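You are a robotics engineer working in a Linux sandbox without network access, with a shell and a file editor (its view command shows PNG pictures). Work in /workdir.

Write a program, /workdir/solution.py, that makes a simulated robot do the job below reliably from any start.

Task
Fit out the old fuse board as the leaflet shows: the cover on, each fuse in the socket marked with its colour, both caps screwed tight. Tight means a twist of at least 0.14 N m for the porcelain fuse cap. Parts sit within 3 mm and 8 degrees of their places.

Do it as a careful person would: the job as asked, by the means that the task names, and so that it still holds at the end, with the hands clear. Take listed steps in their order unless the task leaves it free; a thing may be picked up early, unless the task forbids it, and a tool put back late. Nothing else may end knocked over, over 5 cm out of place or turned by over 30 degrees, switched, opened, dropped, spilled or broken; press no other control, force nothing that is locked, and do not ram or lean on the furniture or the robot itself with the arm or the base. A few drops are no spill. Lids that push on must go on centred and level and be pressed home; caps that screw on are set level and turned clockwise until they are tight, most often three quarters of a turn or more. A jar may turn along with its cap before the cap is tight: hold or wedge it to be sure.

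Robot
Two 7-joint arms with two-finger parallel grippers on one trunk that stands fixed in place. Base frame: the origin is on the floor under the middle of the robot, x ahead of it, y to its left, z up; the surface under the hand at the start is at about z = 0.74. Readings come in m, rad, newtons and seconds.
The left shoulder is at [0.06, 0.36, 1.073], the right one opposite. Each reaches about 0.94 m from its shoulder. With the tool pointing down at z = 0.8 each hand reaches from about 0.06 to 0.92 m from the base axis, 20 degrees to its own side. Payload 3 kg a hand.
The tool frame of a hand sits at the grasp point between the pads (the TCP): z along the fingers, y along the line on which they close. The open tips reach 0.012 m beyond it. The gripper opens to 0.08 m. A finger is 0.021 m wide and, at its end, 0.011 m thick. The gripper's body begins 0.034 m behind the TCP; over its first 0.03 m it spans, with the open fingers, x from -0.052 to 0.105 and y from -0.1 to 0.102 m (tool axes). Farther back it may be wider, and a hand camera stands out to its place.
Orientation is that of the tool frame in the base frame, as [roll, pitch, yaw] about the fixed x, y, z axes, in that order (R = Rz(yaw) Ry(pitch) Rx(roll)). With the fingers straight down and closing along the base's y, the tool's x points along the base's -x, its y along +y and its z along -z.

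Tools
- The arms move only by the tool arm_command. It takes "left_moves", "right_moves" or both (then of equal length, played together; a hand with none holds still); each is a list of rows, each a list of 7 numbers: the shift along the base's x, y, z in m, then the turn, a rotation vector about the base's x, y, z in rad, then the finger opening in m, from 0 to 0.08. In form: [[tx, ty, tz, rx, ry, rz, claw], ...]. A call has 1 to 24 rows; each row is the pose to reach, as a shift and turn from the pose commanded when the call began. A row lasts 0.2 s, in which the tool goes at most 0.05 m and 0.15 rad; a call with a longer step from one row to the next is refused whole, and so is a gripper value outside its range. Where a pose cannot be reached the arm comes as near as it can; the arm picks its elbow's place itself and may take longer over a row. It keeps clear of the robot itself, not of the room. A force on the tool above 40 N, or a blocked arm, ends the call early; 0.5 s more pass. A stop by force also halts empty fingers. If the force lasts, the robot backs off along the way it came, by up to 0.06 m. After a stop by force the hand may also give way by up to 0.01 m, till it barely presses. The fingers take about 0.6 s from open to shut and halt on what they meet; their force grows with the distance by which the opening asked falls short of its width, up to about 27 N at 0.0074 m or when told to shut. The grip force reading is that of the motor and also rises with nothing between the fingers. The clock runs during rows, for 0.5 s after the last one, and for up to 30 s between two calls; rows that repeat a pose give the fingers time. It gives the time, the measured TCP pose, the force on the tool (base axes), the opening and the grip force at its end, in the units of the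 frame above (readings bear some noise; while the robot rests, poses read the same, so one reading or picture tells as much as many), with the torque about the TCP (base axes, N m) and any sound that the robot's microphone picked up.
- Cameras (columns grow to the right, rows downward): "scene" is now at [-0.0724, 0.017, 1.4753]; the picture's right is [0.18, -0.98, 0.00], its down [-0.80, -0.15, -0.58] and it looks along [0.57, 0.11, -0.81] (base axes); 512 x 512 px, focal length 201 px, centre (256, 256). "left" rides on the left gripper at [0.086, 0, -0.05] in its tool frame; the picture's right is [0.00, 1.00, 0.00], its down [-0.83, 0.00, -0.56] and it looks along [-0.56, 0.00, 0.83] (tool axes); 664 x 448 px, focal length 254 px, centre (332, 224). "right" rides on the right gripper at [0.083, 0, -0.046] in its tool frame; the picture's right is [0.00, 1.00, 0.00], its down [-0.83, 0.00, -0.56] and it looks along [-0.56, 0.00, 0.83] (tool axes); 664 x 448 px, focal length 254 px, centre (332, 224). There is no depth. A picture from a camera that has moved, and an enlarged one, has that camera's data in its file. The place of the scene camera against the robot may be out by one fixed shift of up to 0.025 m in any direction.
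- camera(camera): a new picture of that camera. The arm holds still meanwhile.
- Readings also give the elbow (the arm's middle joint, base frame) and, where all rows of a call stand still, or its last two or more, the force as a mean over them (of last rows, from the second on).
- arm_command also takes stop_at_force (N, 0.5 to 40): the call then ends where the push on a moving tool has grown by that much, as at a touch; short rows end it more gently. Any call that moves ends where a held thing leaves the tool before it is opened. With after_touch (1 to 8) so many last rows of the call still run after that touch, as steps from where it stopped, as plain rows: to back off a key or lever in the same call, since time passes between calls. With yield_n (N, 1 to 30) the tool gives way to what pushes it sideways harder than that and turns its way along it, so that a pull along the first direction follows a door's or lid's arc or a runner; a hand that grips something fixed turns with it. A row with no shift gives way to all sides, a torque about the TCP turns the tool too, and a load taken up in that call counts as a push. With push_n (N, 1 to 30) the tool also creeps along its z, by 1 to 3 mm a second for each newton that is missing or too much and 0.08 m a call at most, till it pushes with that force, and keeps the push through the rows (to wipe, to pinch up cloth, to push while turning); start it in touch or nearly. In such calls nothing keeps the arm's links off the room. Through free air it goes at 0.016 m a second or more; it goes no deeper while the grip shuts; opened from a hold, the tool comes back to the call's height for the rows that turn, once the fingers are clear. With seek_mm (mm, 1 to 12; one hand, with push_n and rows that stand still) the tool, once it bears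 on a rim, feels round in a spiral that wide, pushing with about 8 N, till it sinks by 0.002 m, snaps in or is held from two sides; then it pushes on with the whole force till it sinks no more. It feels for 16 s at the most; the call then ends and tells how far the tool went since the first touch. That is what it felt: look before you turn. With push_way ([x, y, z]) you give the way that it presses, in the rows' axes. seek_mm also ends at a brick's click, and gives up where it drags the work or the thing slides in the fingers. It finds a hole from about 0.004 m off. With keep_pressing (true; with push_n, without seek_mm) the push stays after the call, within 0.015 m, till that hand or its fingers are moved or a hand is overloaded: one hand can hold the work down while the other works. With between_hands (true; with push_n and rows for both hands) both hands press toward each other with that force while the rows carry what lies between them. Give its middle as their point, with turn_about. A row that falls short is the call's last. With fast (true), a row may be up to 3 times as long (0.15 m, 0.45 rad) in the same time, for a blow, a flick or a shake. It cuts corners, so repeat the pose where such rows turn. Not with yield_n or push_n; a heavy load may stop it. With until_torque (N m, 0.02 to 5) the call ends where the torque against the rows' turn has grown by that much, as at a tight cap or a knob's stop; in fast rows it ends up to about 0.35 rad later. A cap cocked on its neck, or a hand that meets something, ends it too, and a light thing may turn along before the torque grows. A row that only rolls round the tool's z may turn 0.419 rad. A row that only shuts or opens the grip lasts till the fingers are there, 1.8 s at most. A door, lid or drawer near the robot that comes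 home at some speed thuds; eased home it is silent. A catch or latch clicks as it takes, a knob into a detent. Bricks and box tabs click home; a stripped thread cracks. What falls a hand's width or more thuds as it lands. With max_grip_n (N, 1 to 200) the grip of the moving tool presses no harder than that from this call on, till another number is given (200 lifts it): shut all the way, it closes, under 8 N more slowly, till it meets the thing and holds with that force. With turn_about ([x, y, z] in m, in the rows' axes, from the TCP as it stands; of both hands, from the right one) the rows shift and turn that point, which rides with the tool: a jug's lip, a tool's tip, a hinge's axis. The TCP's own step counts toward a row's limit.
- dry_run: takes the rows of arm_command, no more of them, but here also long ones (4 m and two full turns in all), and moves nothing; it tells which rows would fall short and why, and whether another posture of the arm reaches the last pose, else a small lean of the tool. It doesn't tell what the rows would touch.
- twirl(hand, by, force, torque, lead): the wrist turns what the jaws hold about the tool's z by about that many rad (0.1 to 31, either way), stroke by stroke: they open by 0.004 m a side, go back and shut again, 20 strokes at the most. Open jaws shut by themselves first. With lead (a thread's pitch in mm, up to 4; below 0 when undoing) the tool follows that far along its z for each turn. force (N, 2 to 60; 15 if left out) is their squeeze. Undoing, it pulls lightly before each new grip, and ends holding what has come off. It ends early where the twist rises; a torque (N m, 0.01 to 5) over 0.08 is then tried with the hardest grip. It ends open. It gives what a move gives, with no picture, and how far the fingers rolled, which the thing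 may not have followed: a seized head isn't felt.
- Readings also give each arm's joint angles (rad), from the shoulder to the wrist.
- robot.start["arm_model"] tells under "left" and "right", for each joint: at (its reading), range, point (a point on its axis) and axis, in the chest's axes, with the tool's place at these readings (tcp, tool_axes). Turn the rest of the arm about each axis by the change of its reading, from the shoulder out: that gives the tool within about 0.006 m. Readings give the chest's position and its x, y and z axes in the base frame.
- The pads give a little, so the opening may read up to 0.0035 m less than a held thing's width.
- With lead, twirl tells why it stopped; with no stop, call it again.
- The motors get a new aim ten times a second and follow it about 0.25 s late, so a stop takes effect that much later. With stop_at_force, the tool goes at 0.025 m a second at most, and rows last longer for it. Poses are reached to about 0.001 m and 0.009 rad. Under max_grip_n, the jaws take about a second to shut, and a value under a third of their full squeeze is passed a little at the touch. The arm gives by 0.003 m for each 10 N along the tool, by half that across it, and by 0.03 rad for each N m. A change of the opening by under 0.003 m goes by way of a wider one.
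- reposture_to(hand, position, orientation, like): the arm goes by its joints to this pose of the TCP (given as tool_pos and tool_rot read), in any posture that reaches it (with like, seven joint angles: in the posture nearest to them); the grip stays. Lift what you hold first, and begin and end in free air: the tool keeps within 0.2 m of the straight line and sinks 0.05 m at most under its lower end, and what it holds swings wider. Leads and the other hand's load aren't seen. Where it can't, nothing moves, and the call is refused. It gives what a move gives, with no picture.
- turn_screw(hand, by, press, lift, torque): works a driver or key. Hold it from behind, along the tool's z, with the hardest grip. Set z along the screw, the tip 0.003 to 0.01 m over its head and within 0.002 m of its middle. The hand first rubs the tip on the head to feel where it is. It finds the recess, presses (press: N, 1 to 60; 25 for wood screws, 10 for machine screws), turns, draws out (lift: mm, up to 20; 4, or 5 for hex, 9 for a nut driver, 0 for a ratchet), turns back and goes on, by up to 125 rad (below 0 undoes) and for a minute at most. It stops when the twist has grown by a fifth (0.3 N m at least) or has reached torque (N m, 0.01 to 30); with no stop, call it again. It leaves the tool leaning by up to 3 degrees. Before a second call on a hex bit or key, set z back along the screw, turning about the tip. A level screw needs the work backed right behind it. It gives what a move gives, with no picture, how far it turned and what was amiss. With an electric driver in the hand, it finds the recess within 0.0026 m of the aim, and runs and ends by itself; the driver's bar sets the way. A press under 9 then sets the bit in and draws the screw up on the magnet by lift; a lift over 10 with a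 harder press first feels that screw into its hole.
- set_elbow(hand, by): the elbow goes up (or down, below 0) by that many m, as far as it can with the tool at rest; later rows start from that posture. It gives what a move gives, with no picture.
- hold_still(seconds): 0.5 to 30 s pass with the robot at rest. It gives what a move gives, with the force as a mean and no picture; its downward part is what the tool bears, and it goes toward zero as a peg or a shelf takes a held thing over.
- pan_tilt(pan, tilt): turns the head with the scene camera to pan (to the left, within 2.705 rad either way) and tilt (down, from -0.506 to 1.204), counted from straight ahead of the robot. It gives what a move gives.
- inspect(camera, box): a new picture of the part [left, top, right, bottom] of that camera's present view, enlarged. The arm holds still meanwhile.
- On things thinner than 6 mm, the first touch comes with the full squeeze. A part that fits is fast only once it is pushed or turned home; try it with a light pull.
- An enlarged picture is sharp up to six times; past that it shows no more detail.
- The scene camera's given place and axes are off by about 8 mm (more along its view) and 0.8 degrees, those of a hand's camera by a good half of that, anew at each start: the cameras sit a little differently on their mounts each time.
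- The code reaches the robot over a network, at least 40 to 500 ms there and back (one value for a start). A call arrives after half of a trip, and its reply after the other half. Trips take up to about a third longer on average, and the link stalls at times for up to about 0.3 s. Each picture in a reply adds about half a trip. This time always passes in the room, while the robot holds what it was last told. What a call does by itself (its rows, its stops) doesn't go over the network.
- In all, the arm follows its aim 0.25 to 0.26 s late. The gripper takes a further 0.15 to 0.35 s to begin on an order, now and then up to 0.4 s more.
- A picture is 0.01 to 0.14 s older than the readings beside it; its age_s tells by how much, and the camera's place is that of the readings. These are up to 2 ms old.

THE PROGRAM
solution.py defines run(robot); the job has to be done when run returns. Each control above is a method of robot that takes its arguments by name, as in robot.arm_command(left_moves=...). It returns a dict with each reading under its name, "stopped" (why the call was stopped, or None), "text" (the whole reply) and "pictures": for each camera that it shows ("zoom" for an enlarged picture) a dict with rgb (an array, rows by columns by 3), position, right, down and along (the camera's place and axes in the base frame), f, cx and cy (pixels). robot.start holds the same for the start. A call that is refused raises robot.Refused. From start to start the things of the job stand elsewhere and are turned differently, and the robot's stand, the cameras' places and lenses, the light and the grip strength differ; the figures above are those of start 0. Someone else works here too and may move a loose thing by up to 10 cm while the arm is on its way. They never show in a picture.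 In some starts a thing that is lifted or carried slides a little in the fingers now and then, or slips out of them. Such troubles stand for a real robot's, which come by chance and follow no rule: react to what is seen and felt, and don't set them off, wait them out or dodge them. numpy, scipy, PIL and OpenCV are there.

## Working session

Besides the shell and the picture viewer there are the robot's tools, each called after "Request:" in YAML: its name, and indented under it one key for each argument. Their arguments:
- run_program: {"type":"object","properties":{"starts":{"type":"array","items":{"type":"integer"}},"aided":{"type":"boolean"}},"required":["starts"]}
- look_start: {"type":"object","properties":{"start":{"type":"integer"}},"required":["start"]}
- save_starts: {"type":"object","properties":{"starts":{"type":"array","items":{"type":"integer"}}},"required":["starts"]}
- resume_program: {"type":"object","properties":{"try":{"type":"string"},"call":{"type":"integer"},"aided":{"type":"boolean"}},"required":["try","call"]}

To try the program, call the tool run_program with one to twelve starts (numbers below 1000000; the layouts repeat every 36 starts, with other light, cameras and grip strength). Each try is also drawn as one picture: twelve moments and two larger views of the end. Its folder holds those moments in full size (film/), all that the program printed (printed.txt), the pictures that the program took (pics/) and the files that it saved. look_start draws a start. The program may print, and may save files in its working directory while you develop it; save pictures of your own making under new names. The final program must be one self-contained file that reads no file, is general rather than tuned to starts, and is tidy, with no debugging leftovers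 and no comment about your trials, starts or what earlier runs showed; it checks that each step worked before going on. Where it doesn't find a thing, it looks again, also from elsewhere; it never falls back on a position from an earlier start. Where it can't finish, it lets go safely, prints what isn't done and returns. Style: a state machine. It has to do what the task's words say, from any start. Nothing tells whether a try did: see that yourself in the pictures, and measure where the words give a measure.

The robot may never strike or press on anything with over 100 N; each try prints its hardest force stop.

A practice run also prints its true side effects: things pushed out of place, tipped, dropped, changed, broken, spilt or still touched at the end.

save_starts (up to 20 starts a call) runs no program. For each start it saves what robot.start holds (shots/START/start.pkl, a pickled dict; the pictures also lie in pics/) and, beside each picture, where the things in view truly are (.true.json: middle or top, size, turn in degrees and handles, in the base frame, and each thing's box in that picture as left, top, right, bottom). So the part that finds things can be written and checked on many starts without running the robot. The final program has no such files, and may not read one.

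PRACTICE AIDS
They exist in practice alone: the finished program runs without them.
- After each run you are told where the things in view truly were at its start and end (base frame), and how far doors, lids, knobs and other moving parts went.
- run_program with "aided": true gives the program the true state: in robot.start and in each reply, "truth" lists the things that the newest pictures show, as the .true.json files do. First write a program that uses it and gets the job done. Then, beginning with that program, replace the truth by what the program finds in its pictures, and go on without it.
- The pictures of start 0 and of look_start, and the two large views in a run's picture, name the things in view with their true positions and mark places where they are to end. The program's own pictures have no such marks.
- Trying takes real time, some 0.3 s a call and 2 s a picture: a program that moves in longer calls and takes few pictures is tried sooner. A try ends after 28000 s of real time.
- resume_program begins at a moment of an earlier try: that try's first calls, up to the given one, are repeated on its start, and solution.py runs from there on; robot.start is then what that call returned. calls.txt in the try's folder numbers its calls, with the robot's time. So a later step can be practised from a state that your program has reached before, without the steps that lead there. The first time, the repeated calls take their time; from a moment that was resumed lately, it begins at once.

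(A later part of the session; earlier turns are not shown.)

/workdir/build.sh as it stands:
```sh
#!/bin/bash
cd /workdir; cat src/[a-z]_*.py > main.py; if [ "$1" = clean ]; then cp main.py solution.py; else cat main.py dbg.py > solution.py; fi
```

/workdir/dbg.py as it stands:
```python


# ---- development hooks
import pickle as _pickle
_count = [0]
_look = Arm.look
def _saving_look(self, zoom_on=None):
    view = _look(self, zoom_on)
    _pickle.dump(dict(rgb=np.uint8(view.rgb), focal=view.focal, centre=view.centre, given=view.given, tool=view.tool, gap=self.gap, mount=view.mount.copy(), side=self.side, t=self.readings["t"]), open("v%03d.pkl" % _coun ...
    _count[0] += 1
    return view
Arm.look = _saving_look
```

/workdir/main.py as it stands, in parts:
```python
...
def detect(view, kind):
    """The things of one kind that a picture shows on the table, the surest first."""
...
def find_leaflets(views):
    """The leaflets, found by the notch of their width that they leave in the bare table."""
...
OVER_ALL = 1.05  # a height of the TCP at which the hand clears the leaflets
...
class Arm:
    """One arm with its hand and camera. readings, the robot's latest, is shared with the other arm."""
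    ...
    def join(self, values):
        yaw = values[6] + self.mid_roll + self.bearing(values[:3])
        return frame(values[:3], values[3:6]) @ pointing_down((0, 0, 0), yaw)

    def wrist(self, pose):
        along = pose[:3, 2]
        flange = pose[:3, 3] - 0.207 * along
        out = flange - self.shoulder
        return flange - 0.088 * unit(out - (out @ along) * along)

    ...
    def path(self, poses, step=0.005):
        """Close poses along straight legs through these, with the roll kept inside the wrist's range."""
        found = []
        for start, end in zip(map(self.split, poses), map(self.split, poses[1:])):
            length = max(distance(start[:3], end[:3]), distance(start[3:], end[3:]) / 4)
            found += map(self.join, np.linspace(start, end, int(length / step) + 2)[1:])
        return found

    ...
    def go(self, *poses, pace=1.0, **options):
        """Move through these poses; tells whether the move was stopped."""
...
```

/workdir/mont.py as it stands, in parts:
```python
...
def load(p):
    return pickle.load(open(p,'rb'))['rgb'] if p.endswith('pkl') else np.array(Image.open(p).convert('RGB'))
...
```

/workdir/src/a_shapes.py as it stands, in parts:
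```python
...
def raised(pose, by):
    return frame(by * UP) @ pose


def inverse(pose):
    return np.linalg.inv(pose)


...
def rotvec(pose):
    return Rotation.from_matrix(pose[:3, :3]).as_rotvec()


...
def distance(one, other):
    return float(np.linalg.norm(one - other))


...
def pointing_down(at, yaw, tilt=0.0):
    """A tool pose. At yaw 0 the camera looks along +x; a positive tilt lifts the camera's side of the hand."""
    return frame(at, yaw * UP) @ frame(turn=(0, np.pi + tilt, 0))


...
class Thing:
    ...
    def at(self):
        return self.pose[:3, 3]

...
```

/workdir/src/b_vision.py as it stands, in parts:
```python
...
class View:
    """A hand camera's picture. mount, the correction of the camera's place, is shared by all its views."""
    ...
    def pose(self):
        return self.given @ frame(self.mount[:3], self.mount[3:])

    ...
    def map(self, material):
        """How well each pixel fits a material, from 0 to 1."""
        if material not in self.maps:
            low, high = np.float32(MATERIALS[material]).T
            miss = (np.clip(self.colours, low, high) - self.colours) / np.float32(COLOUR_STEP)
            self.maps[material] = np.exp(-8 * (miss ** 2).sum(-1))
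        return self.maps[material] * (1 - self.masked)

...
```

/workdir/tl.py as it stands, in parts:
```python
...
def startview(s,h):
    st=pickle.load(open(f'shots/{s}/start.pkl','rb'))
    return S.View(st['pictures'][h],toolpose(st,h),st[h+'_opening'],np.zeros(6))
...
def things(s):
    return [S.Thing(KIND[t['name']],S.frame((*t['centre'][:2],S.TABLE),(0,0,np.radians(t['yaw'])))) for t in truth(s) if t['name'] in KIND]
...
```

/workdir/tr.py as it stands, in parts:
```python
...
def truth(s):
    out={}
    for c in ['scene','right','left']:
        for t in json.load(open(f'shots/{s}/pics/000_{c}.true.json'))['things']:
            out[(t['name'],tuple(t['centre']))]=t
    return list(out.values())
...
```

```bash
cd /workdir && cat tr.py mont.py && ls runs/014_start1 runs/014_start1/* | head -60 && cat runs/014_start1/calls.txt && python3 -c "
import json
d=json.load(open('shots/1/pics/000_scene.true.json')) if __import__('os').path.exists('shots/1/pics/000_scene.true.json') else None
print(json.dumps(d)[:3000])
"; ls shots/1 shots/1/pics
```

```text
import json,pickle,sys
def truth(s):
    out={}
    for c in ['scene','right','left']:
        for t in json.load(open(f'shots/{s}/pics/000_{c}.true.json'))['things']:
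            out[(t['name'],tuple(t['centre']))]=t
    return list(out.values())
if __name__=='__main__':
  for s in range(36):
    st=pickle.load(open(f'shots/{s}/start.pkl','rb'))
    print('==',s,st['left_tool_pos'],st['right_tool_pos'],st['chest position'],st['head pan, tilt'],[ (c,p['f']) for c,p in st['pictures'].items()])
    print('   ',' | '.join(f"{t['name'].replace('porcelain fuse ','').replace(' bottle fuse','').replace('two-hole fuse ','').replace('slate fuse ','').replace('wooden fuse ','').replace('fuse board ','')} {t['centre'][0]:.3f},{t['centre'][1]:.3f},{t['centre'][2]:.3f} y{t['yaw']:.0f}"+(f" T{t['tilt']}" if t['tilt'] else '') for t in sorted(truth(s),key=lambda t:t['name'])))
import sys,pickle,numpy as np
from PIL import Image
def load(p):
    return pickle.load(open(p,'rb'))['rgb'] if p.endswith('pkl') else np.array(Image.open(p).convert('RGB'))
def mont(ims,cols,out):
    H=max(i.shape[0] for i in ims);W=max(i.shape[1] for i in ims)
    rows=(len(ims)+cols-1)//cols; m=np.zeros((rows*H,cols*W,3),np.uint8)
    for k,i in enumerate(ims): m[k//cols*H:k//cols*H+i.shape[0],k%cols*W:k%cols*W+i.shape[1]]=i
    Image.fromarray(m).save(out)
if __name__=='__main__':
    mont([load(p) for p in sys.argv[3:]],int(sys.argv[2]),sys.argv[1])
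runs/014_start1/calls.txt
runs/014_start1/film.png
runs/014_start1/printed.txt
runs/014_start1/solution.py
runs/014_start1/v000.pkl
runs/014_start1/v001.pkl
runs/014_start1/v002.pkl
runs/014_start1/v003.pkl
runs/014_start1/v004.pkl
runs/014_start1/v005.pkl

runs/014_start1:
calls.txt
film
film.png
pics
printed.txt
solution.py
v000.pkl
v001.pkl
v002.pkl
v003.pkl
v004.pkl
v005.pkl

runs/014_start1/film:
00_0s.png
01_0s.png
02_7s.png
03_7s.png
04_7s.png
05_7s.png
06_12s.png
07_12s.png
08_12s.png
09_12s.png
10_13s.png
11_13s.png

runs/014_start1/pics:
000_left.json
000_left.png
000_right.json
000_right.png
000_scene.json
000_scene.png
005_right.json
005_right.png
006_zoom.json
006_zoom.png
008_right.json
008_right.png
009_zoom.json
009_zoom.png
012_right.json
012_right.png
013_zoom.json
013_zoom.png
1 2.1 s arm_command
2 2.9 s arm_command
3 6.9 s arm_command
4 7.0 s camera
5 7.2 s inspect
6 9.6 s arm_command
7 9.7 s camera
8 9.9 s inspect
9 12.2 s arm_command
10 12.3 s camera
11 12.5 s inspect
{"time_s": 0.0, "things": [{"name": "slate fuse board", "centre": [0.635, -0.02, 0.771], "size": [0.2, 0.13, 0.063], "yaw": -83.0, "tilt": 0, "foot_top_z": [0.74, 0.803], "box": [271, 234, 324, 264]}, {"name": "two-hole fuse cover", "centre": [0.81, -0.173, 0.758], "size": [0.122, 0.054, 0.036], "yaw": -44.0, "tilt": 0, "foot_top_z": [0.74, 0.776], "box": [319, 213, 348, 236]}, {"name": "red bottle fuse", "centre": [0.511, 0.099, 0.765], "size": [0.022, 0.022, 0.05], "yaw": -59.0, "tilt": 0, "foot_top_z": [0.74, 0.79], "box": [259, 262, 265, 273]}, {"name": "green bottle fuse", "centre": [0.578, 0.141, 0.765], "size": [0.022, 0.022, 0.05], "yaw": -47.0, "tilt": 0, "foot_top_z": [0.74, 0.79], "box": [251, 248, 257, 258]}, {"name": "porcelain fuse cap", "centre": [0.431, 0.004, 0.756], "size":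 [0.034, 0.034, 0.033], "yaw": -47.0, "tilt": 0, "foot_top_z": [0.74, 0.773], "box": [281, 284, 292, 296]}, {"name": "porcelain fuse cap", "centre": [0.747, 0.074, 0.756], "size": [0.034, 0.034, 0.033], "yaw": -39.0, "tilt": 0, "foot_top_z": [0.74, 0.773], "box": [272, 223, 280, 233]}, {"name": "blue bottle fuse", "centre": [0.449, 0.088, 0.771], "size": [0.022, 0.022, 0.05], "yaw": 135.0, "tilt": 0, "foot_top_z": [0.746, 0.796], "box": [260, 275, 266, 284]}, {"name": "wooden fuse stand", "centre": [0.449, 0.088, 0.753], "size": [0.144, 0.044, 0.026], "yaw": -45.0, "tilt": 0, "foot_top_z": [0.74, 0.766], "box": [242, 269, 283, 300]}, {"name": "fuse board leaflet", "centre": [0.824, 0.25, 0.873], "size": [0.42, 0.193, 0.265], "yaw": -32.0, "tilt": 0, "foot_top_z": [0.74, 1.005], "box": [188, 140, 284, 250]}]}
shots/1:
pics
start.pkl

shots/1/pics:
000_left.json
000_left.png
000_left.true.json
000_right.json
000_right.png
000_right.true.json
000_scene.json
000_scene.png
000_scene.true.json
```

View /workdir/start0/pics/000_scene.png

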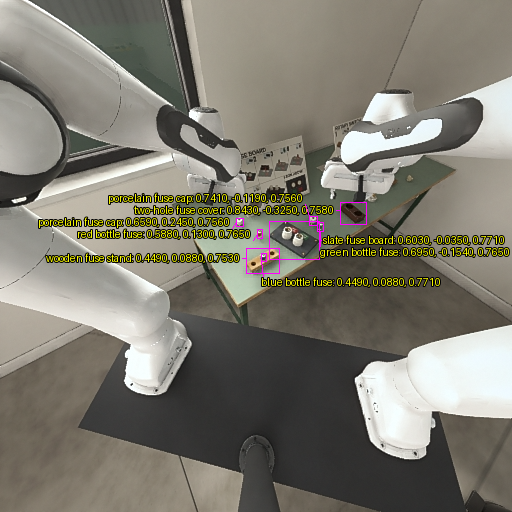

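```bash
cd /workdir && python3 mont.py /tmp/m.png 3 runs/014_start1/v000.pkl runs/014_start1/v002.pkl runs/014_start1/v004.pkl runs/014_start5/v000.pkl runs/014_start5/v002.pkl runs/014_start5/v004.pkl runs/014_start20/v000.pkl runs/014_start20/v002.pkl runs/014_start20/v004.pkl
```

```text
(no output)
```

View /tmp/m.png

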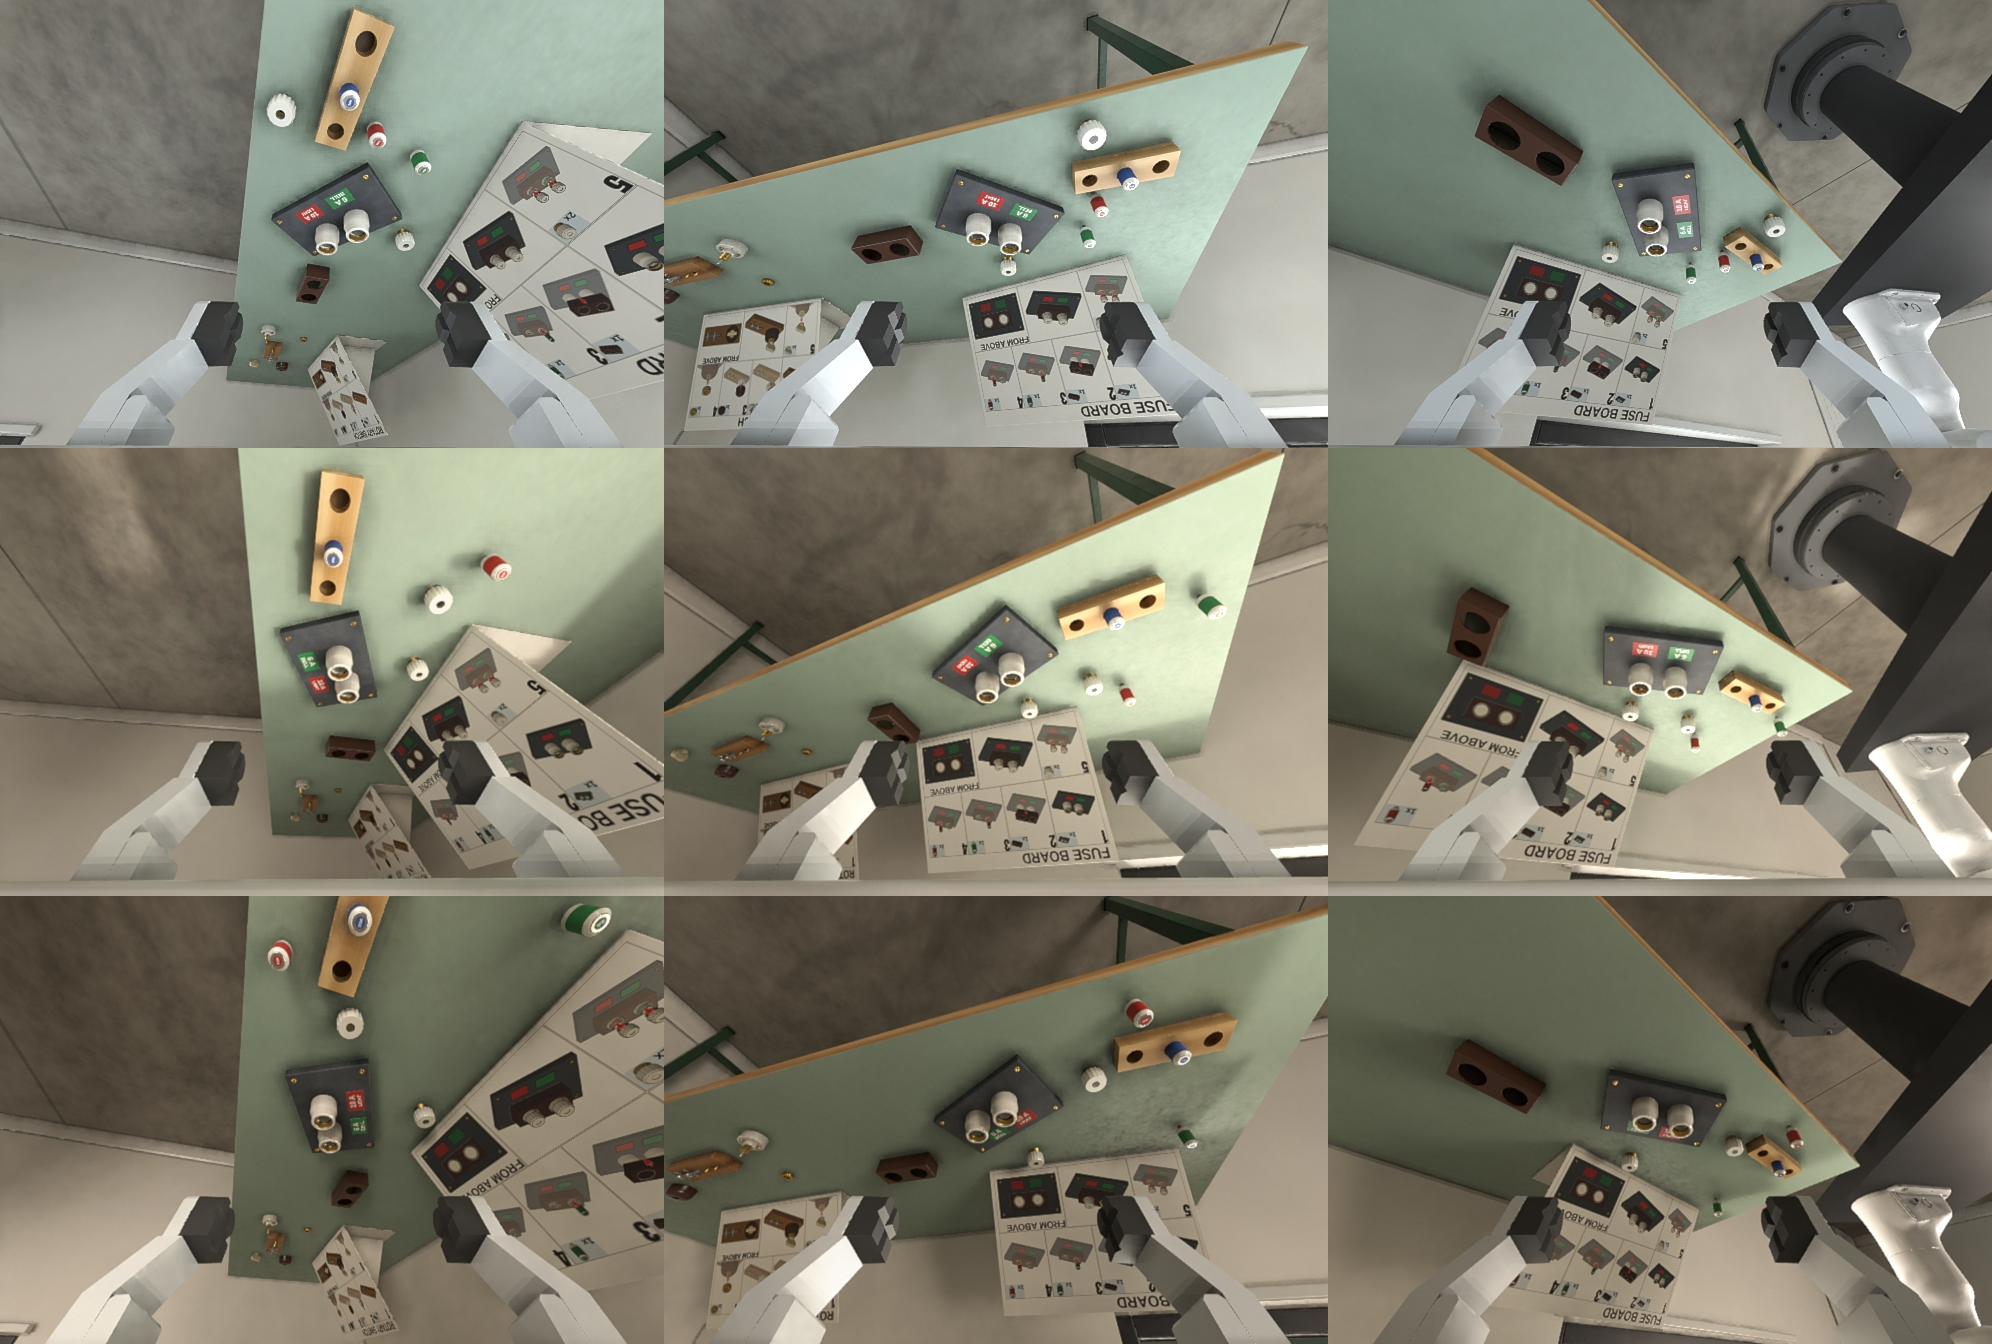

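```bash
cd /workdir && cat >> tl.py <<'EOF'
def vload(f,mount=None):
    p=pickle.load(open(f,'rb')); g=p['given']
    pic=dict(rgb=p['rgb'],f=p['focal'],cx=p['centre'][0]+.5,cy=p['centre'][1]+.5,position=g[:3,3],right=g[:3,0],down=g[:3,1],along=g[:3,2])
    v=S.View(pic,p['tool'],p['gap'],p['mount'].copy() if mount is None else mount); v.t=p['t']; v.side=p['side']; return v
EOF
cat > t7.py <<'EOF'
from tl import *
for s in (1,5,20,2):
    vs=[startview(s,'left'),startview(s,'right')]+[vload(f'runs/014_start{s}/v00{i}.pkl') for i in (0,2,4)]
    T=[t for t in truth(s) if 'leaflet' in t['name']]
    print(s,[(t['centre'],t['yaw']+90) for t in T])
    t0=time.time()
    for L in S.find_leaflets(vs): print('   ',L.at,np.degrees(S.rotvec(L.pose)[2]),L.score)
    print(time.time()-t0)
    th=things(s)
    for v in vs[2:]:
        out=[]
        for k in S.CUES:
            for d in S.detect(v,k):
                if d.score>0.4:
                    e=min([S.distance(d.at[:2],t.at[:2]) for t in th if t.kind==k]+[9])
                    out.append('%s %.2f e%.0f'%(k,d.score,e*1000))
        print('  ',' | '.join(out))
EOF
./build.sh; python3 t7.py
```

```text
1 [([0.824, 0.25, 0.873], 58.0)]
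    [0.82 0.25 0.74] 56.00000000000001 0.94280607
3.4179818630218506
   board 0.99 e6 | cover 0.86 e8 | stand 1.00 e6 | green fuse 0.94 e4 | green fuse 0.54 e121 | red fuse 0.81 e5 | cap 1.00 e6 | cap 0.99 e5
   board 0.98 e6 | cover 0.92 e6 | stand 0.96 e5 | green fuse 0.61 e5 | red fuse 0.84 e4 | cap 0.99 e4 | cap 0.99 e6
   board 0.95 e5 | cover 0.96 e5 | stand 0.99 e4 | green fuse 0.53 e6 | red fuse 0.71 e5 | red fuse 0.53 e182 | cap 0.95 e3 | cap 0.94 e6
5 []
    [ 0.94 -0.    0.74] 48.0 0.97715133
2.7225520610809326
   board 0.95 e1 | cover 0.65 e1 | stand 0.99 e2 | red fuse 0.84 e2 | red fuse 0.56 e310 | cap 0.99 e3 | cap 0.95 e2 | cap 0.40 e582
   board 0.97 e1 | cover 0.77 e2 | stand 0.87 e1 | green fuse 0.69 e3 | green fuse 0.56 e315 | red fuse 0.73 e3 | cap 0.94 e4 | cap 0.87 e4
   board 0.92 e2 | cover 0.81 e1 | stand 0.86 e3 | green fuse 0.61 e5 | red fuse 0.54 e3 | cap 0.86 e6 | cap 0.48 e3
20 [([0.774, 0.284, 0.873], 41.0)]
    [0.77 0.29 0.74] 42.0 1.1205199
2.809166669845581
   board 0.97 e3 | cover 0.85 e5 | stand 0.49 e14 | green fuse 0.89 e2 | green fuse 0.44 e342 | red fuse 0.99 e2 | red fuse 0.62 e223 | cap 1.00 e3 | cap 0.97 e3
   board 0.96 e3 | cover 0.81 e4 | stand 0.99 e3 | green fuse 0.43 e4 | red fuse 0.95 e2 | cap 0.95 e2 | cap 0.77 e3
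   board 0.93 e2 | cover 0.78 e3 | stand 0.96 e4 | green fuse 0.65 e4 | red fuse 0.82 e3 | cap 0.94 e2 | cap 0.88 e3
2 [([0.721, -0.413, 0.873], -6.0)]
    [ 0.72 -0.42  0.74] -6.000000000000001 1.2099078
3.167846202850342
   board 0.96 e8 | cover 0.90 e7 | stand 0.97 e9 | green fuse 0.96 e6 | red fuse 0.93 e8 | red fuse 0.51 e296 | cap 1.00 e7 | cap 0.82 e6
   board 0.98 e8 | cover 0.93 e7 | stand 0.97 e8 | green fuse 0.77 e4 | green fuse 0.63 e201 | red fuse 0.95 e5 | red fuse 0.48 e308 | cap 0.86 e5 | cap 0.72 e5
   board 0.98 e7 | cover 0.95 e6 | stand 0.94 e8 | green fuse 0.76 e4 | green fuse 0.41 e369 | red fuse 0.92 e5 | cap 0.86 e5 | cap 0.75 e5
```

```bash
cd /workdir && python3 -c "
import pickle
st=pickle.load(open('shots/10/start.pkl','rb'))
for s in ('left','right'): print(st['arm_model'][s]['range'], st['arm_model'][s]['point'][:2])
" && cat > src/e_job.py <<'EOF'


def run(robot):
    readings = dict(robot.start)
    arm = Arm(robot, "right", readings)
    arm.go(raised(arm.pose, max(0.001, OVER_ALL - arm.pose[2, 3])))
    arm.go(pointing_down(arm.shoulder + (0.42, 0, -0.02), 0))
    start = arm.pose
    first = True
    for bearing in (0.0, 0.9, -0.9):
      for z in (0.78, 0.86, 0.95, 1.05):
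        for tilt in (-0.3, 0, 0.3, 0.6):
            rows = []
            rs = np.arange(0.36, 0.12, -0.01)[:24]
            ps = [pointing_down((*(arm.shoulder[:2] + r * np.array([np.cos(bearing), np.sin(bearing)])), z), bearing, tilt) for r in rs]
            rows = [[*map(float, np.r_[p[:3, 3] - start[:3, 3], rotvec(p @ inverse(start))]), 0.08] for p in ps]
            rep = robot.dry_run(right_moves=rows)
            if first: print(rep["text"]); first = False
            import re
            t = rep["text"]
            m = re.search(r"rows? (\d+)", t)
            k = int(m.group(1)) - 1 if m else 23
            w = arm.wrist(ps[k]) - arm.shoulder
            print(bearing, z, tilt, "r %.2f" % rs[k], "wrist h %.3f v %.3f d %.3f" % (np.hypot(*w[:2]), w[2], np.linalg.norm(w)), t[-110:].replace("\n", " ") if bearing == 0 and tilt == 0 else "")
EOF
./build.sh
```

```text
[[-2.86234, 2.86234], [-1.72788, 1.72788], [-2.86234, 2.86234], [0.10472, 3.03687], [-2.86234, 2.86234], [-0.57596, 3.12414], [-3.64774, 2.07694]] [[0.06, 0.36, 0.0], [0.06, 0.36, 0.0]]
[[-2.86234, 2.86234], [-1.72788, 1.72788], [-2.86234, 2.86234], [0.10472, 3.03687], [-2.86234, 2.86234], [-0.57596, 3.12414], [-3.64774, 2.07694]] [[0.06, -0.36, 0.0], [0.06, -0.36, 0.0]]
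```

Request:
run_program:
  starts: [10]

```text
start 10: the program ran to its end; ended at 9 s after 50 calls; force stops 0; side effects: none; picture: runs/015_start10/film.png
truly, at the start (base frame, m): slate fuse board middle [0.443, -0.633, 0.771], turned -94.0 degrees; two-hole fuse cover middle [0.298, -0.548, 0.758], turned -117.0 degrees; red bottle fuse middle [0.246, -0.344, 0.765], turned -145.0 degrees; green bottle fuse middle [0.336, -0.394, 0.765], turned 75.0 degrees; porcelain fuse cap middle [0.42, -0.27, 0.756], turned 71.0 degrees; porcelain fuse cap middle [0.439, -0.482, 0.756], turned 85.0 degrees; blue bottle fuse middle [0.33, -0.205, 0.771], turned 90.0 degrees; wooden fuse stand middle [0.33, -0.205, 0.753], turned -90.0 degrees; fuse board leaflet middle [0.725, -0.437, 0.873], turned -103.0 degrees
truly, at the end (base frame, m): slate fuse board middle [0.443, -0.633, 0.771], turned -94.0 degrees; two-hole fuse cover middle [0.298, -0.548, 0.758], turned -117.0 degrees; red bottle fuse middle [0.246, -0.344, 0.765], turned -145.0 degrees; green bottle fuse middle [0.336, -0.394, 0.765], turned 75.0 degrees; porcelain fuse cap middle [0.42, -0.27, 0.756], turned 71.0 degrees; porcelain fuse cap middle [0.439, -0.482, 0.756], turned 85.0 degrees; fuse board leaflet middle [0.725, -0.437, 0.873], turned -103.0 degrees; blue bottle fuse middle [0.33, -0.205, 0.771], turned 90.0 degrees; wooden fuse stand middle [0.33, -0.205, 0.753], turned -90.0 degrees
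 d 0.162 its end (1 is at the shoulder); short by 0.01 m and 0.0 rad; no clear posture reaches the last pose from here)
0.0 0.86 0.3 r 0.19 wrist h 0.167 v 0.011 d 0.167 
0.0 0.86 0.6 r 0.13 wrist h 0.174 v 0.008 d 0.174 
0.0 0.95 -0.3 r 0.30 wrist h 0.155 v 0.049 d 0.162 
0.0 0.95 0 r 0.23 wrist h 0.142 v 0.084 d 0.165 its end (1 is at the shoulder); short by 0.01 m and 0.0 rad; no clear posture reaches the last pose from here)
0.0 0.95 0.3 r 0.17 wrist h 0.147 v 0.101 d 0.178 
0.0 0.95 0.6 r 0.13 wrist h 0.174 v 0.098 d 0.200 
0.0 1.05 -0.3 r 0.24 wrist h 0.095 v 0.149 d 0.176 
0.0 1.05 0 r 0.17 wrist h 0.082 v 0.184 d 0.202 re reaches the last pose from here; it does with the tool turned by [0.0, 0.262, 0.0] rad about the base axes)
0.0 1.05 0.3 r 0.13 wrist h 0.107 v 0.201 d 0.228 
0.0 1.05 0.6 r 0.13 wrist h 0.174 v 0.198 d 0.263 
0.9 0.78 -0.3 r 0.23 wrist h 0.085 v -0.121 d 0.148 
0.9 0.78 0 r 0.20 wrist h 0.112 v -0.086 d 0.141 
0.9 0.78 0.3 r 0.36 wrist h 0.337 v -0.069 d 0.344 
0.9 0.78 0.6 r 0.36 wrist h 0.404 v -0.072 d 0.411 
0.9 0.86 -0.3 r 0.19 wrist h 0.045 v -0.041 d 0.061 
0.9 0.86 0 r 0.26 wrist h 0.172 v -0.006 d 0.172 
0.9 0.86 0.3 r 0.36 wrist h 0.337 v 0.011 d 0.337 
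0.9 0.86 0.6 r 0.36 wrist h 0.404 v 0.008 d 0.404 
0.9 0.95 -0.3 r 0.31 wrist h 0.165 v 0.049 d 0.172 
0.9 0.95 0 r 0.36 wrist h 0.272 v 0.084 d 0.285 
0.9 0.95 0.3 r 0.36 wrist h 0.337 v 0.101 d 0.352 
0.9 0.95 0.6 r 0.36 wrist h 0.404 v 0.098 d 0.416 
0.9 1.05 -0.3 r 0.24 wrist h 0.095 v 0.149 d 0.176 
0.9 1.05 0 r 0.36 wrist h 0.272 v 0.184 d 0.328 
0.9 1.05 0.3 r 0.36 wrist h 0.337 v 0.201 d 0.392 
0.9 1.05 0.6 r 0.36 wrist h 0.404 v 0.198 d 0.450 
-0.9 0.78 -0.3 r 0.23 wrist h 0.085 v -0.121 d 0.148 
-0.9 0.78 0 r 0.20 wrist h 0.112 v -0.086 d 0.141 
-0.9 0.78 0.3 r 0.17 wrist h 0.147 v -0.069 d 0.163 
-0.9 0.78 0.6 r 0.13 wrist h 0.174 v -0.072 d 0.189 
-0.9 0.86 -0.3 r 0.19 wrist h 0.045 v -0.041 d 0.061 
-0.9 0.86 0 r 0.25 wrist h 0.162 v -0.006 d 0.162 
-0.9 0.86 0.3 r 0.19 wrist h 0.167 v 0.011 d 0.167 
-0.9 0.86 0.6 r 0.13 wrist h 0.174 v 0.008 d 0.174 
-0.9 0.95 -0.3 r 0.30 wrist h 0.155 v 0.049 d 0.162 
-0.9 0.95 0 r 0.23 wrist h 0.142 v 0.084 d 0.165 
-0.9 0.95 0.3 r 0.17 wrist h 0.147 v 0.101 d 0.178 
-0.9 0.95 0.6 r 0.14 wrist h 0.184 v 0.098 d 0.209 
-0.9 1.05 -0.3 r 0.24 wrist h 0.095 v 0.149 d 0.176 
-0.9 1.05 0 r 0.17 wrist h 0.082 v 0.184 d 0.202 
-0.9 1.05 0.3 r 0.13 wrist h 0.107 v 0.201 d 0.228 
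-0.9 1.05 0.6 r 0.13 wrist h 0.174 v 0.198 d 0.263
```

```bash
cd /workdir && head -9 runs/015_start10/printed.txt | cut -c1-2500
```

```text
right hand would fall short: row 13, 14, 15, 16, 17, 18, 19, 20, 21, 22, 23, 24 (row 13: the arm would meet the robot's body; short by 0.01 m and 0.0 rad; no clear posture reaches the last pose from here)
0.0 0.78 -0.3 r 0.24 wrist h 0.095 v -0.121 d 0.154 
0.0 0.78 0 r 0.19 wrist h 0.102 v -0.086 d 0.133 m would meet the robot's body; short by 0.012 m and 0.0 rad; no clear posture reaches the last pose from here)
0.0 0.78 0.3 r 0.17 wrist h 0.147 v -0.069 d 0.163 
0.0 0.78 0.6 r 0.13 wrist h 0.174 v -0.072 d 0.189 
0.0 0.86 -0.3 r 0.19 wrist h 0.045 v -0.041 d 0.061 
0.0 0.86 0 r 0.25 wrist h 0.162 v -0.006 d 0.162 its end (1 is at the shoulder); short by 0.01 m and 0.0 rad; no clear posture reaches the last pose from here)
0.0 0.86 0.3 r 0.19 wrist h 0.167 v 0.011 d 0.167 
0.0 0.86 0.6 r 0.13 wrist h 0.174 v 0.008 d 0.174 
```

```bash
cd /workdir && python3 -c "
import pickle
st=pickle.load(open('shots/10/start.pkl','rb')); print(st['left_tool_pos'],st['left_elbow'])" && cat > src/e_job.py <<'EOF'


def run(robot):
    readings = dict(robot.start)
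    arm = Arm(robot, "right", readings)
    left = Arm(robot, "left", readings)
    left.go(raised(left.pose, max(0.001, OVER_ALL - left.pose[2, 3])), pointing_down(left.shoulder + (0.27, 0.08, 0.03), 0.3))
    arm.go(raised(arm.pose, max(0.001, OVER_ALL - arm.pose[2, 3])))
    arm.go(pointing_down(arm.shoulder + (0.35, 0.25, -0.02), 0.6))
    start = arm.pose
    for bearing in (0.9, 1.2):
      for z in (0.78, 0.9, 1.05):
        for tilt, roll in ((0, 0), (0.3, 0), (0, -1.5), (0, 2.0)):
            rows = []
            rs = np.arange(0.75, 0.12, -0.025)[:24]
            ps = [pointing_down((*(arm.shoulder[:2] + r * np.array([np.cos(bearing), np.sin(bearing)])), z), bearing + roll, tilt) for r in rs]
            rows = [[*map(float, np.r_[p[:3, 3] - start[:3, 3], rotvec(p @ inverse(start))]), 0.08] for p in ps]
            t = robot.dry_run(right_moves=rows)["text"]
            print(bearing, z, tilt, roll, t[27:150].replace(", ", ","))
EOF
./build.sh
```

```text
[0.4824, -0.0516, 1.0646] [0.1484, 0.2781, 1.3747]
```

Request:
run_program:
  starts: [10]

```text
start 10: the program ran to its end; ended at 10 s after 27 calls; force stops 0; side effects: none; picture: runs/016_start10/film.png
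truly, at the start (base frame, m): slate fuse board middle [0.443, -0.633, 0.771], turned -94.0 degrees; two-hole fuse cover middle [0.298, -0.548, 0.758], turned -117.0 degrees; red bottle fuse middle [0.246, -0.344, 0.765], turned -145.0 degrees; green bottle fuse middle [0.336, -0.394, 0.765], turned 75.0 degrees; porcelain fuse cap middle [0.42, -0.27, 0.756], turned 71.0 degrees; porcelain fuse cap middle [0.439, -0.482, 0.756], turned 85.0 degrees; blue bottle fuse middle [0.33, -0.205, 0.771], turned 90.0 degrees; wooden fuse stand middle [0.33, -0.205, 0.753], turned -90.0 degrees; fuse board leaflet middle [0.725, -0.437, 0.873], turned -103.0 degrees
truly, at the end (base frame, m): slate fuse board middle [0.443, -0.633, 0.771], turned -94.0 degrees; two-hole fuse cover middle [0.298, -0.548, 0.758], turned -117.0 degrees; red bottle fuse middle [0.246, -0.344, 0.765], turned -145.0 degrees; green bottle fuse middle [0.336, -0.394, 0.765], turned 75.0 degrees; porcelain fuse cap middle [0.42, -0.27, 0.756], turned 71.0 degrees; porcelain fuse cap middle [0.439, -0.482, 0.756], turned 85.0 degrees; blue bottle fuse middle [0.33, -0.205, 0.771], turned 90.0 degrees; wooden fuse stand middle [0.33, -0.205, 0.753], turned -90.0 degrees
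0.008 m and 0.0 rad; no clear posture reaches the last 
0.9 0.9 0 0 : row 21,22,23,24 (row 21: joint 4 at its end (1 is at the shoulder); short by 0.008 m and 0.0 rad; another posture of t
0.9 0.9 0.3 0 : row 1,24 (row 1: the arm is stretched; short by 0.011 m and 0.017 rad; no clear posture reaches the last pose from here;
0.9 0.9 0 -1.5 : row 21,22,23,24 (row 21: joint 4 at its end (1 is at the shoulder); short by 0.008 m and 0.0 rad; another posture of t
0.9 0.9 0 2.0 : row 21,22,23,24 (row 21: joint 4 at its end (1 is at the shoulder); short by 0.008 m and 0.0 rad; another posture of t
0.9 1.05 0 0 
0.9 1.05 0.3 0 : row 1,2 (row 1: the arm is stretched; short by 0.034 m and 0.035 rad; another posture of the arm reaches the last pose)
0.9 1.05 0 -1.5 : row 24 (row 24: the arm would meet the robot's body; short by 0.006 m and 0.0 rad; no clear posture reaches the last pose
0.9 1.05 0 2.0 
1.2 0.78 0 0 : row 23,24 (row 23: the arm would meet the robot's body; short by 0.004 m and 0.0 rad; no clear posture reaches the last 
1.2 0.78 0.3 0 : row 1,24 (row 1: the arm is stretched; short by 0.013 m and 0.017 rad; another posture of the arm reaches the last pose)
1.2 0.78 0 -1.5 : row 23,24 (row 23: the arm would meet the robot's body; short by 0.004 m and 0.0 rad; no clear posture reaches the last 
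1.2 0.78 0 2.0 : row 23,24 (row 23: the arm would meet the robot's body; short by 0.006 m and 0.0 rad; no clear posture reaches the last 
1.2 0.9 0 0 : row 1,2,3,21,22,23,24 (row 1: the arm would meet the other arm; short by 0.059 m and 0.07 rad; another posture of t
1.2 0.9 0.3 0 : row 1,2,3,4,5,6,24 (row 1: the arm would meet the other arm; short by 0.11 m and 0.157 rad; no clear posture reache
1.2 0.9 0 -1.5 : row 1,2,3,21,22,23,24 (row 1: the arm would meet the other arm; short by 0.06 m and 0.105 rad; another posture of t
1.2 0.9 0 2.0 : row 1,2,3,20,21,22,23,24 (row 1: the arm would meet the other arm; short by 0.06 m and 0.332 rad; another posture 
1.2 1.05 0 0 : row 1,2,3,4,5 (row 1: the arm would meet the other arm; short by 0.049 m and 0.052 rad; another posture of the arm re
1.2 1.05 0.3 0 : row 1,2,3,4,5,6,7,8,9,10,11,12,13,14,15,16,17,18,19,20,21,22,23,24 (row 1: the arm would meet the 
1.2 1.05 0 -1.5 : row 1,2,3,4,5,24 (row 1: the arm would meet the other arm; short by 0.049 m and 0.087 rad; no clear posture reaches 
1.2 1.05 0 2.0 : row 1,2,3,4,5 (row 1: the arm would meet the other arm; short by 0.048 m and 0.262 rad; another posture of the arm re
```

```bash
cd /workdir && for r in 009 010 011 012; do echo "=== $r"; grep -n -i -E "twirl|seek|twist|rolled|felt" runs/${r}_start17/printed.txt | cut -c1-700 | head -8; grep -n -E "stop_at_force|seek|twirl|max_grip" runs/${r}_start17/solution.py | tail -8 | cut -c1-220; done
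```

```text
=== 009
26:    seek t 113.2 [ 0.5072 -0.1837  0.8162] err [  0.6  -0.2 -12.8] [ 0.004  0.01  -0.002] F [-0.2, -0.4, 0.3] T [-0.01, 0.04, 0.0] op 0.0195 43.8 the right tool went since the first touch: [-0.0017, -0.0001, -0.0103] stopped in row 10 (right hand): it sank and bears again, or is held from two sides; the commanded pose is now the measured one
28:    seek t 126.2 [ 0.5061 -0.1848  0.8163] err [ -0.5  -1.3 -12.7] [0.019 0.001 0.014] F [0.5, 0.8, -0.4] T [0.02, -0.01, -0.02] op 0.0195 44.2 the right tool went since the first touch: [0.0003, -0.0016, 0.0001] stopped in row 10 (right hand): it sank and bears again, or is held from two sides; the commanded pose is now the measured one
30:    seek t 133.4 [ 0.5062 -0.1831  0.8163] err [ -0.4   0.4 -12.7] [-0.007  0.001 -0.003] F [0.6, -0.2, -0.2] T [0.0, -0.03, 0.03] op 0.0195 43.6 the right tool went since the first touch: [-0.0003, -0.002, -0.0104] stopped in row 10 (right hand): it sank and bears again, or is held from two sides; the commanded pose is now the measured one
80:        a.rel(h,[[0,0,-0.002*i,0,0,0] for i in range(1,10)],stop_at_force=4); a.show(h,'    put')
84:        a.rel(h,[[0,0,0,0,0,0]]*10,push_n=6,seek_mm=3); a.show(h,'    seek')
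=== 010
79:    a.rel(h,[[0,0,-0.002*i,0,0,0] for i in range(1,10)],stop_at_force=4); a.show(h,'    put')
82:        a.rel(h,[[0,0,0,0,0,0]]*4,push_n=6,seek_mm=2); a.show(h,'    seek')
94:    a.rel(h,[[0,0,-0.002*i,0,0,0] for i in range(1,20)],stop_at_force=4); a.show(h,'    put'); a.pic(h,'k5',t+0.82*Z,2.5)
=== 011
=== 012
60:twirl t 407.1 [ 0.5556 -0.1466  0.8229] err [ -0.3   0.3 -32.1] [-0.011  0.007 -2.049] F [0.5, 0.1, -0.3] T [-0.03, 0.01, -0.02] op 0.0511 0.1 fingers rolled: 15.464 strokes: 7 stopped: the twist at the wrist rose to the torque asked for
83:fingers rolled: 15.464
85:stopped: the twist at the wrist rose to the torque asked for
97:    a.rel(h,[[0,0,-0.002*i,0,0,0] for i in range(1,20)],stop_at_force=4); a.show(h,'    put'); a.pic(h,'k8',t+0.82*Z,2.5)
99:        a.r=robot.twirl(hand=h,by=20,lead=3.6,torque=0.2); a.show(h,'twirl'); print(a.r['text'])
```

```bash
cd /workdir && sed -n 55,100p runs/012_start17/printed.txt | cut -c1-260; sed -n 66,104p runs/012_start17/solution.py | cut -c1-240
```

```text
down t 331.0 [ 0.3633 -0.1174  0.7703] err [ 0.3 -0.4  0.3] [0.    0.    0.001] F [0.0, -0.2, 0.3] T [-0.02, 0.0, -0.01] op 0.0547 0.1 []
grip t 332.2 [ 0.3632 -0.1172  0.7703] err [ 0.2 -0.2  0.3] [0.    0.    0.001] F [0.1, 0.4, 0.6] T [-0.01, 0.0, -0.03] op 0.0327 44.2 []
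lift t 333.6 [ 0.362  -0.1169  0.8814] err [-1.   0.1  1.4] [-0.001 -0.001  0.001] F [-0.2, 0.0, 0.0] T [-0.01, 0.01, -0.02] op 0.0327 44.2 []
hover t 338.3 [ 0.556  -0.1467  0.8556] err [0.1 0.2 0.6] [0.002 0.004 0.005] F [-0.1, -0.1, -0.4] T [-0.01, -0.03, 0.0] op 0.0327 43.7 []
    put t 341.9 [ 0.5558 -0.1462  0.8314] err [ -0.1   0.7 -23.6] [0.003 0.004 0.007] F [-2.9, 1.0, -0.2] T [0.03, 0.0, 0.02] op 0.0327 44.0 stopped in row 14 (right hand): FORCE; 's line, as far along as the tool got
twirl t 407.1 [ 0.5556 -0.1466  0.8229] err [ -0.3   0.3 -32.1] [-0.011  0.007 -2.049] F [0.5, 0.1, -0.3] T [-0.03, 0.01, -0.02] op 0.0511 0.1 fingers rolled: 15.464 strokes: 7 stopped: the twist at the wrist rose to the torque asked for
t: 407.1
left_tool_pos: [0.4509, 0.4197, 1.0495]
left_tool_rot: [-3.141, 0.0, 3.142]
left_ft_force: [0.2, -0.7, 0.0]
left_mean force: [0.07, 0.18, 0.12]
left_ft_torque: [0.01, -0.02, -0.01]
left_opening: 0.08
left_gripper_force: 0.2
left_joint angles: [0.054, -0.45, -0.197, 2.581, -0.101, 1.007, -0.068]
left_elbow: [-0.0011, 0.381, 1.3919]
right_tool_pos: [0.5556, -0.1466, 0.8229]
right_tool_rot: [3.14, -0.011, -2.988]
right_ft_force: [0.5, 0.1, -0.3]
right_mean force: [0.15, -0.16, -0.21]
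right_ft_torque: [-0.03, 0.01, -0.02]
right_opening: 0.0511
right_gripper_force: 0.1
right_joint angles: [0.473, 0.407, -0.063, 2.248, 0.063, 0.501, 0.208]
right_elbow: [0.2374, -0.2732, 1.3309]
chest position: [0.0001, 0.0, 1.0729]
chest axes: [[1.0, 0.0, 0.0], [0.0, 1.0, 0.0], [0.0, 0.0, 1.0]]
head pan, tilt: [-0.176, 0.946]
fingers rolled: 15.464
strokes: 7
stopped: the twist at the wrist rose to the torque asked for
def run(robot):
    a=B(robot); h='right'; Z=np.array([0,0,1.]); a.g[h]=0.042
    by=np.radians(36.2); Rb=Rot.from_euler('z',by); bc=np.array([0.5403,-0.1781,0])
    t=bc+Rb.apply([-0.031,0.016,0]); a.cmd[h]=(t+0.83*Z,down(by+np.pi/2)); a.show(h,'begin')
    a.go(h,t+0.825*Z,fine=0.0007); a.show(h,'lower')
    a.grip(h,0); a.show(h,'shut')
    for k in range(4):
      for i in range(3):
        a.rel(h,[[0,0,0,0,0,-0.1*(j+1)] for j in range(10)],push_n=3,until_torque=0.12); a.show(h,f'turn{i}')
        if a.r['stopped']: break
      if a.r['stopped']: break
      a.grip(h,0.042); a.show(h,'open')
      a.rel(h,[[0,0,0,0,0,0.375*(j+1)] for j in range(8)]); a.show(h,'back')
      a.grip(h,0); a.show(h,'shut')
    for i in range(3):
        a.r=robot.hold_still(seconds=2); a.show(h,'still')
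    print(a.r['text'])
    for i in range(10):
        a.rel(h,[[0,0,0,0,0,-0.01*(j+1)] for j in range(2)]+[[0,0,0,0,0,-0.02]]*6); a.show(h,f'more{i}')
        if abs(a.r['right_ft_torque'][2])>0.35: break
    a.grip(h,0.042); a.show(h,'open')
    a.go(h,t+0.88*Z,pose(a.r,h)[1]); a.pic(h,'k5',t+0.8*Z,3)
    f=np.array([0.363,-0.117,0]); sx=0.031
    a.go(h,f+0.88*Z,down(0.6),g=0.055)
    a.go(h,f+0.80*Z,fine=0.001)
    a.go(h,f+0.770*Z,fine=0.0007,step=0.005); a.show(h,'down')
    a.grip(h,0); a.show(h,'grip')
    a.go(h,f+0.88*Z); a.show(h,'lift'); a.pic(h,'k6',f+0.87*Z,2.5)
    t=bc+Rb.apply([sx,0.016,0])
    a.go(h,t+0.88*Z,down(by+np.pi/2))
    a.go(h,t+0.855*Z,fine=0.0005); a.show(h,'hover'); a.pic(h,'k7',t+0.83*Z,2.5)
    a.rel(h,[[0,0,-0.002*i,0,0,0] for i in range(1,20)],stop_at_force=4); a.show(h,'    put'); a.pic(h,'k8',t+0.82*Z,2.5)
    for i in range(3):
        a.r=robot.twirl(hand=h,by=20,lead=3.6,torque=0.2); a.show(h,'twirl'); print(a.r['text'])
        if a.r['stopped']: break
    a.go(h,t+0.88*Z,pose(a.r,h)[1],g=0.042); a.pic(h,'k9',t+0.8*Z,3)
```

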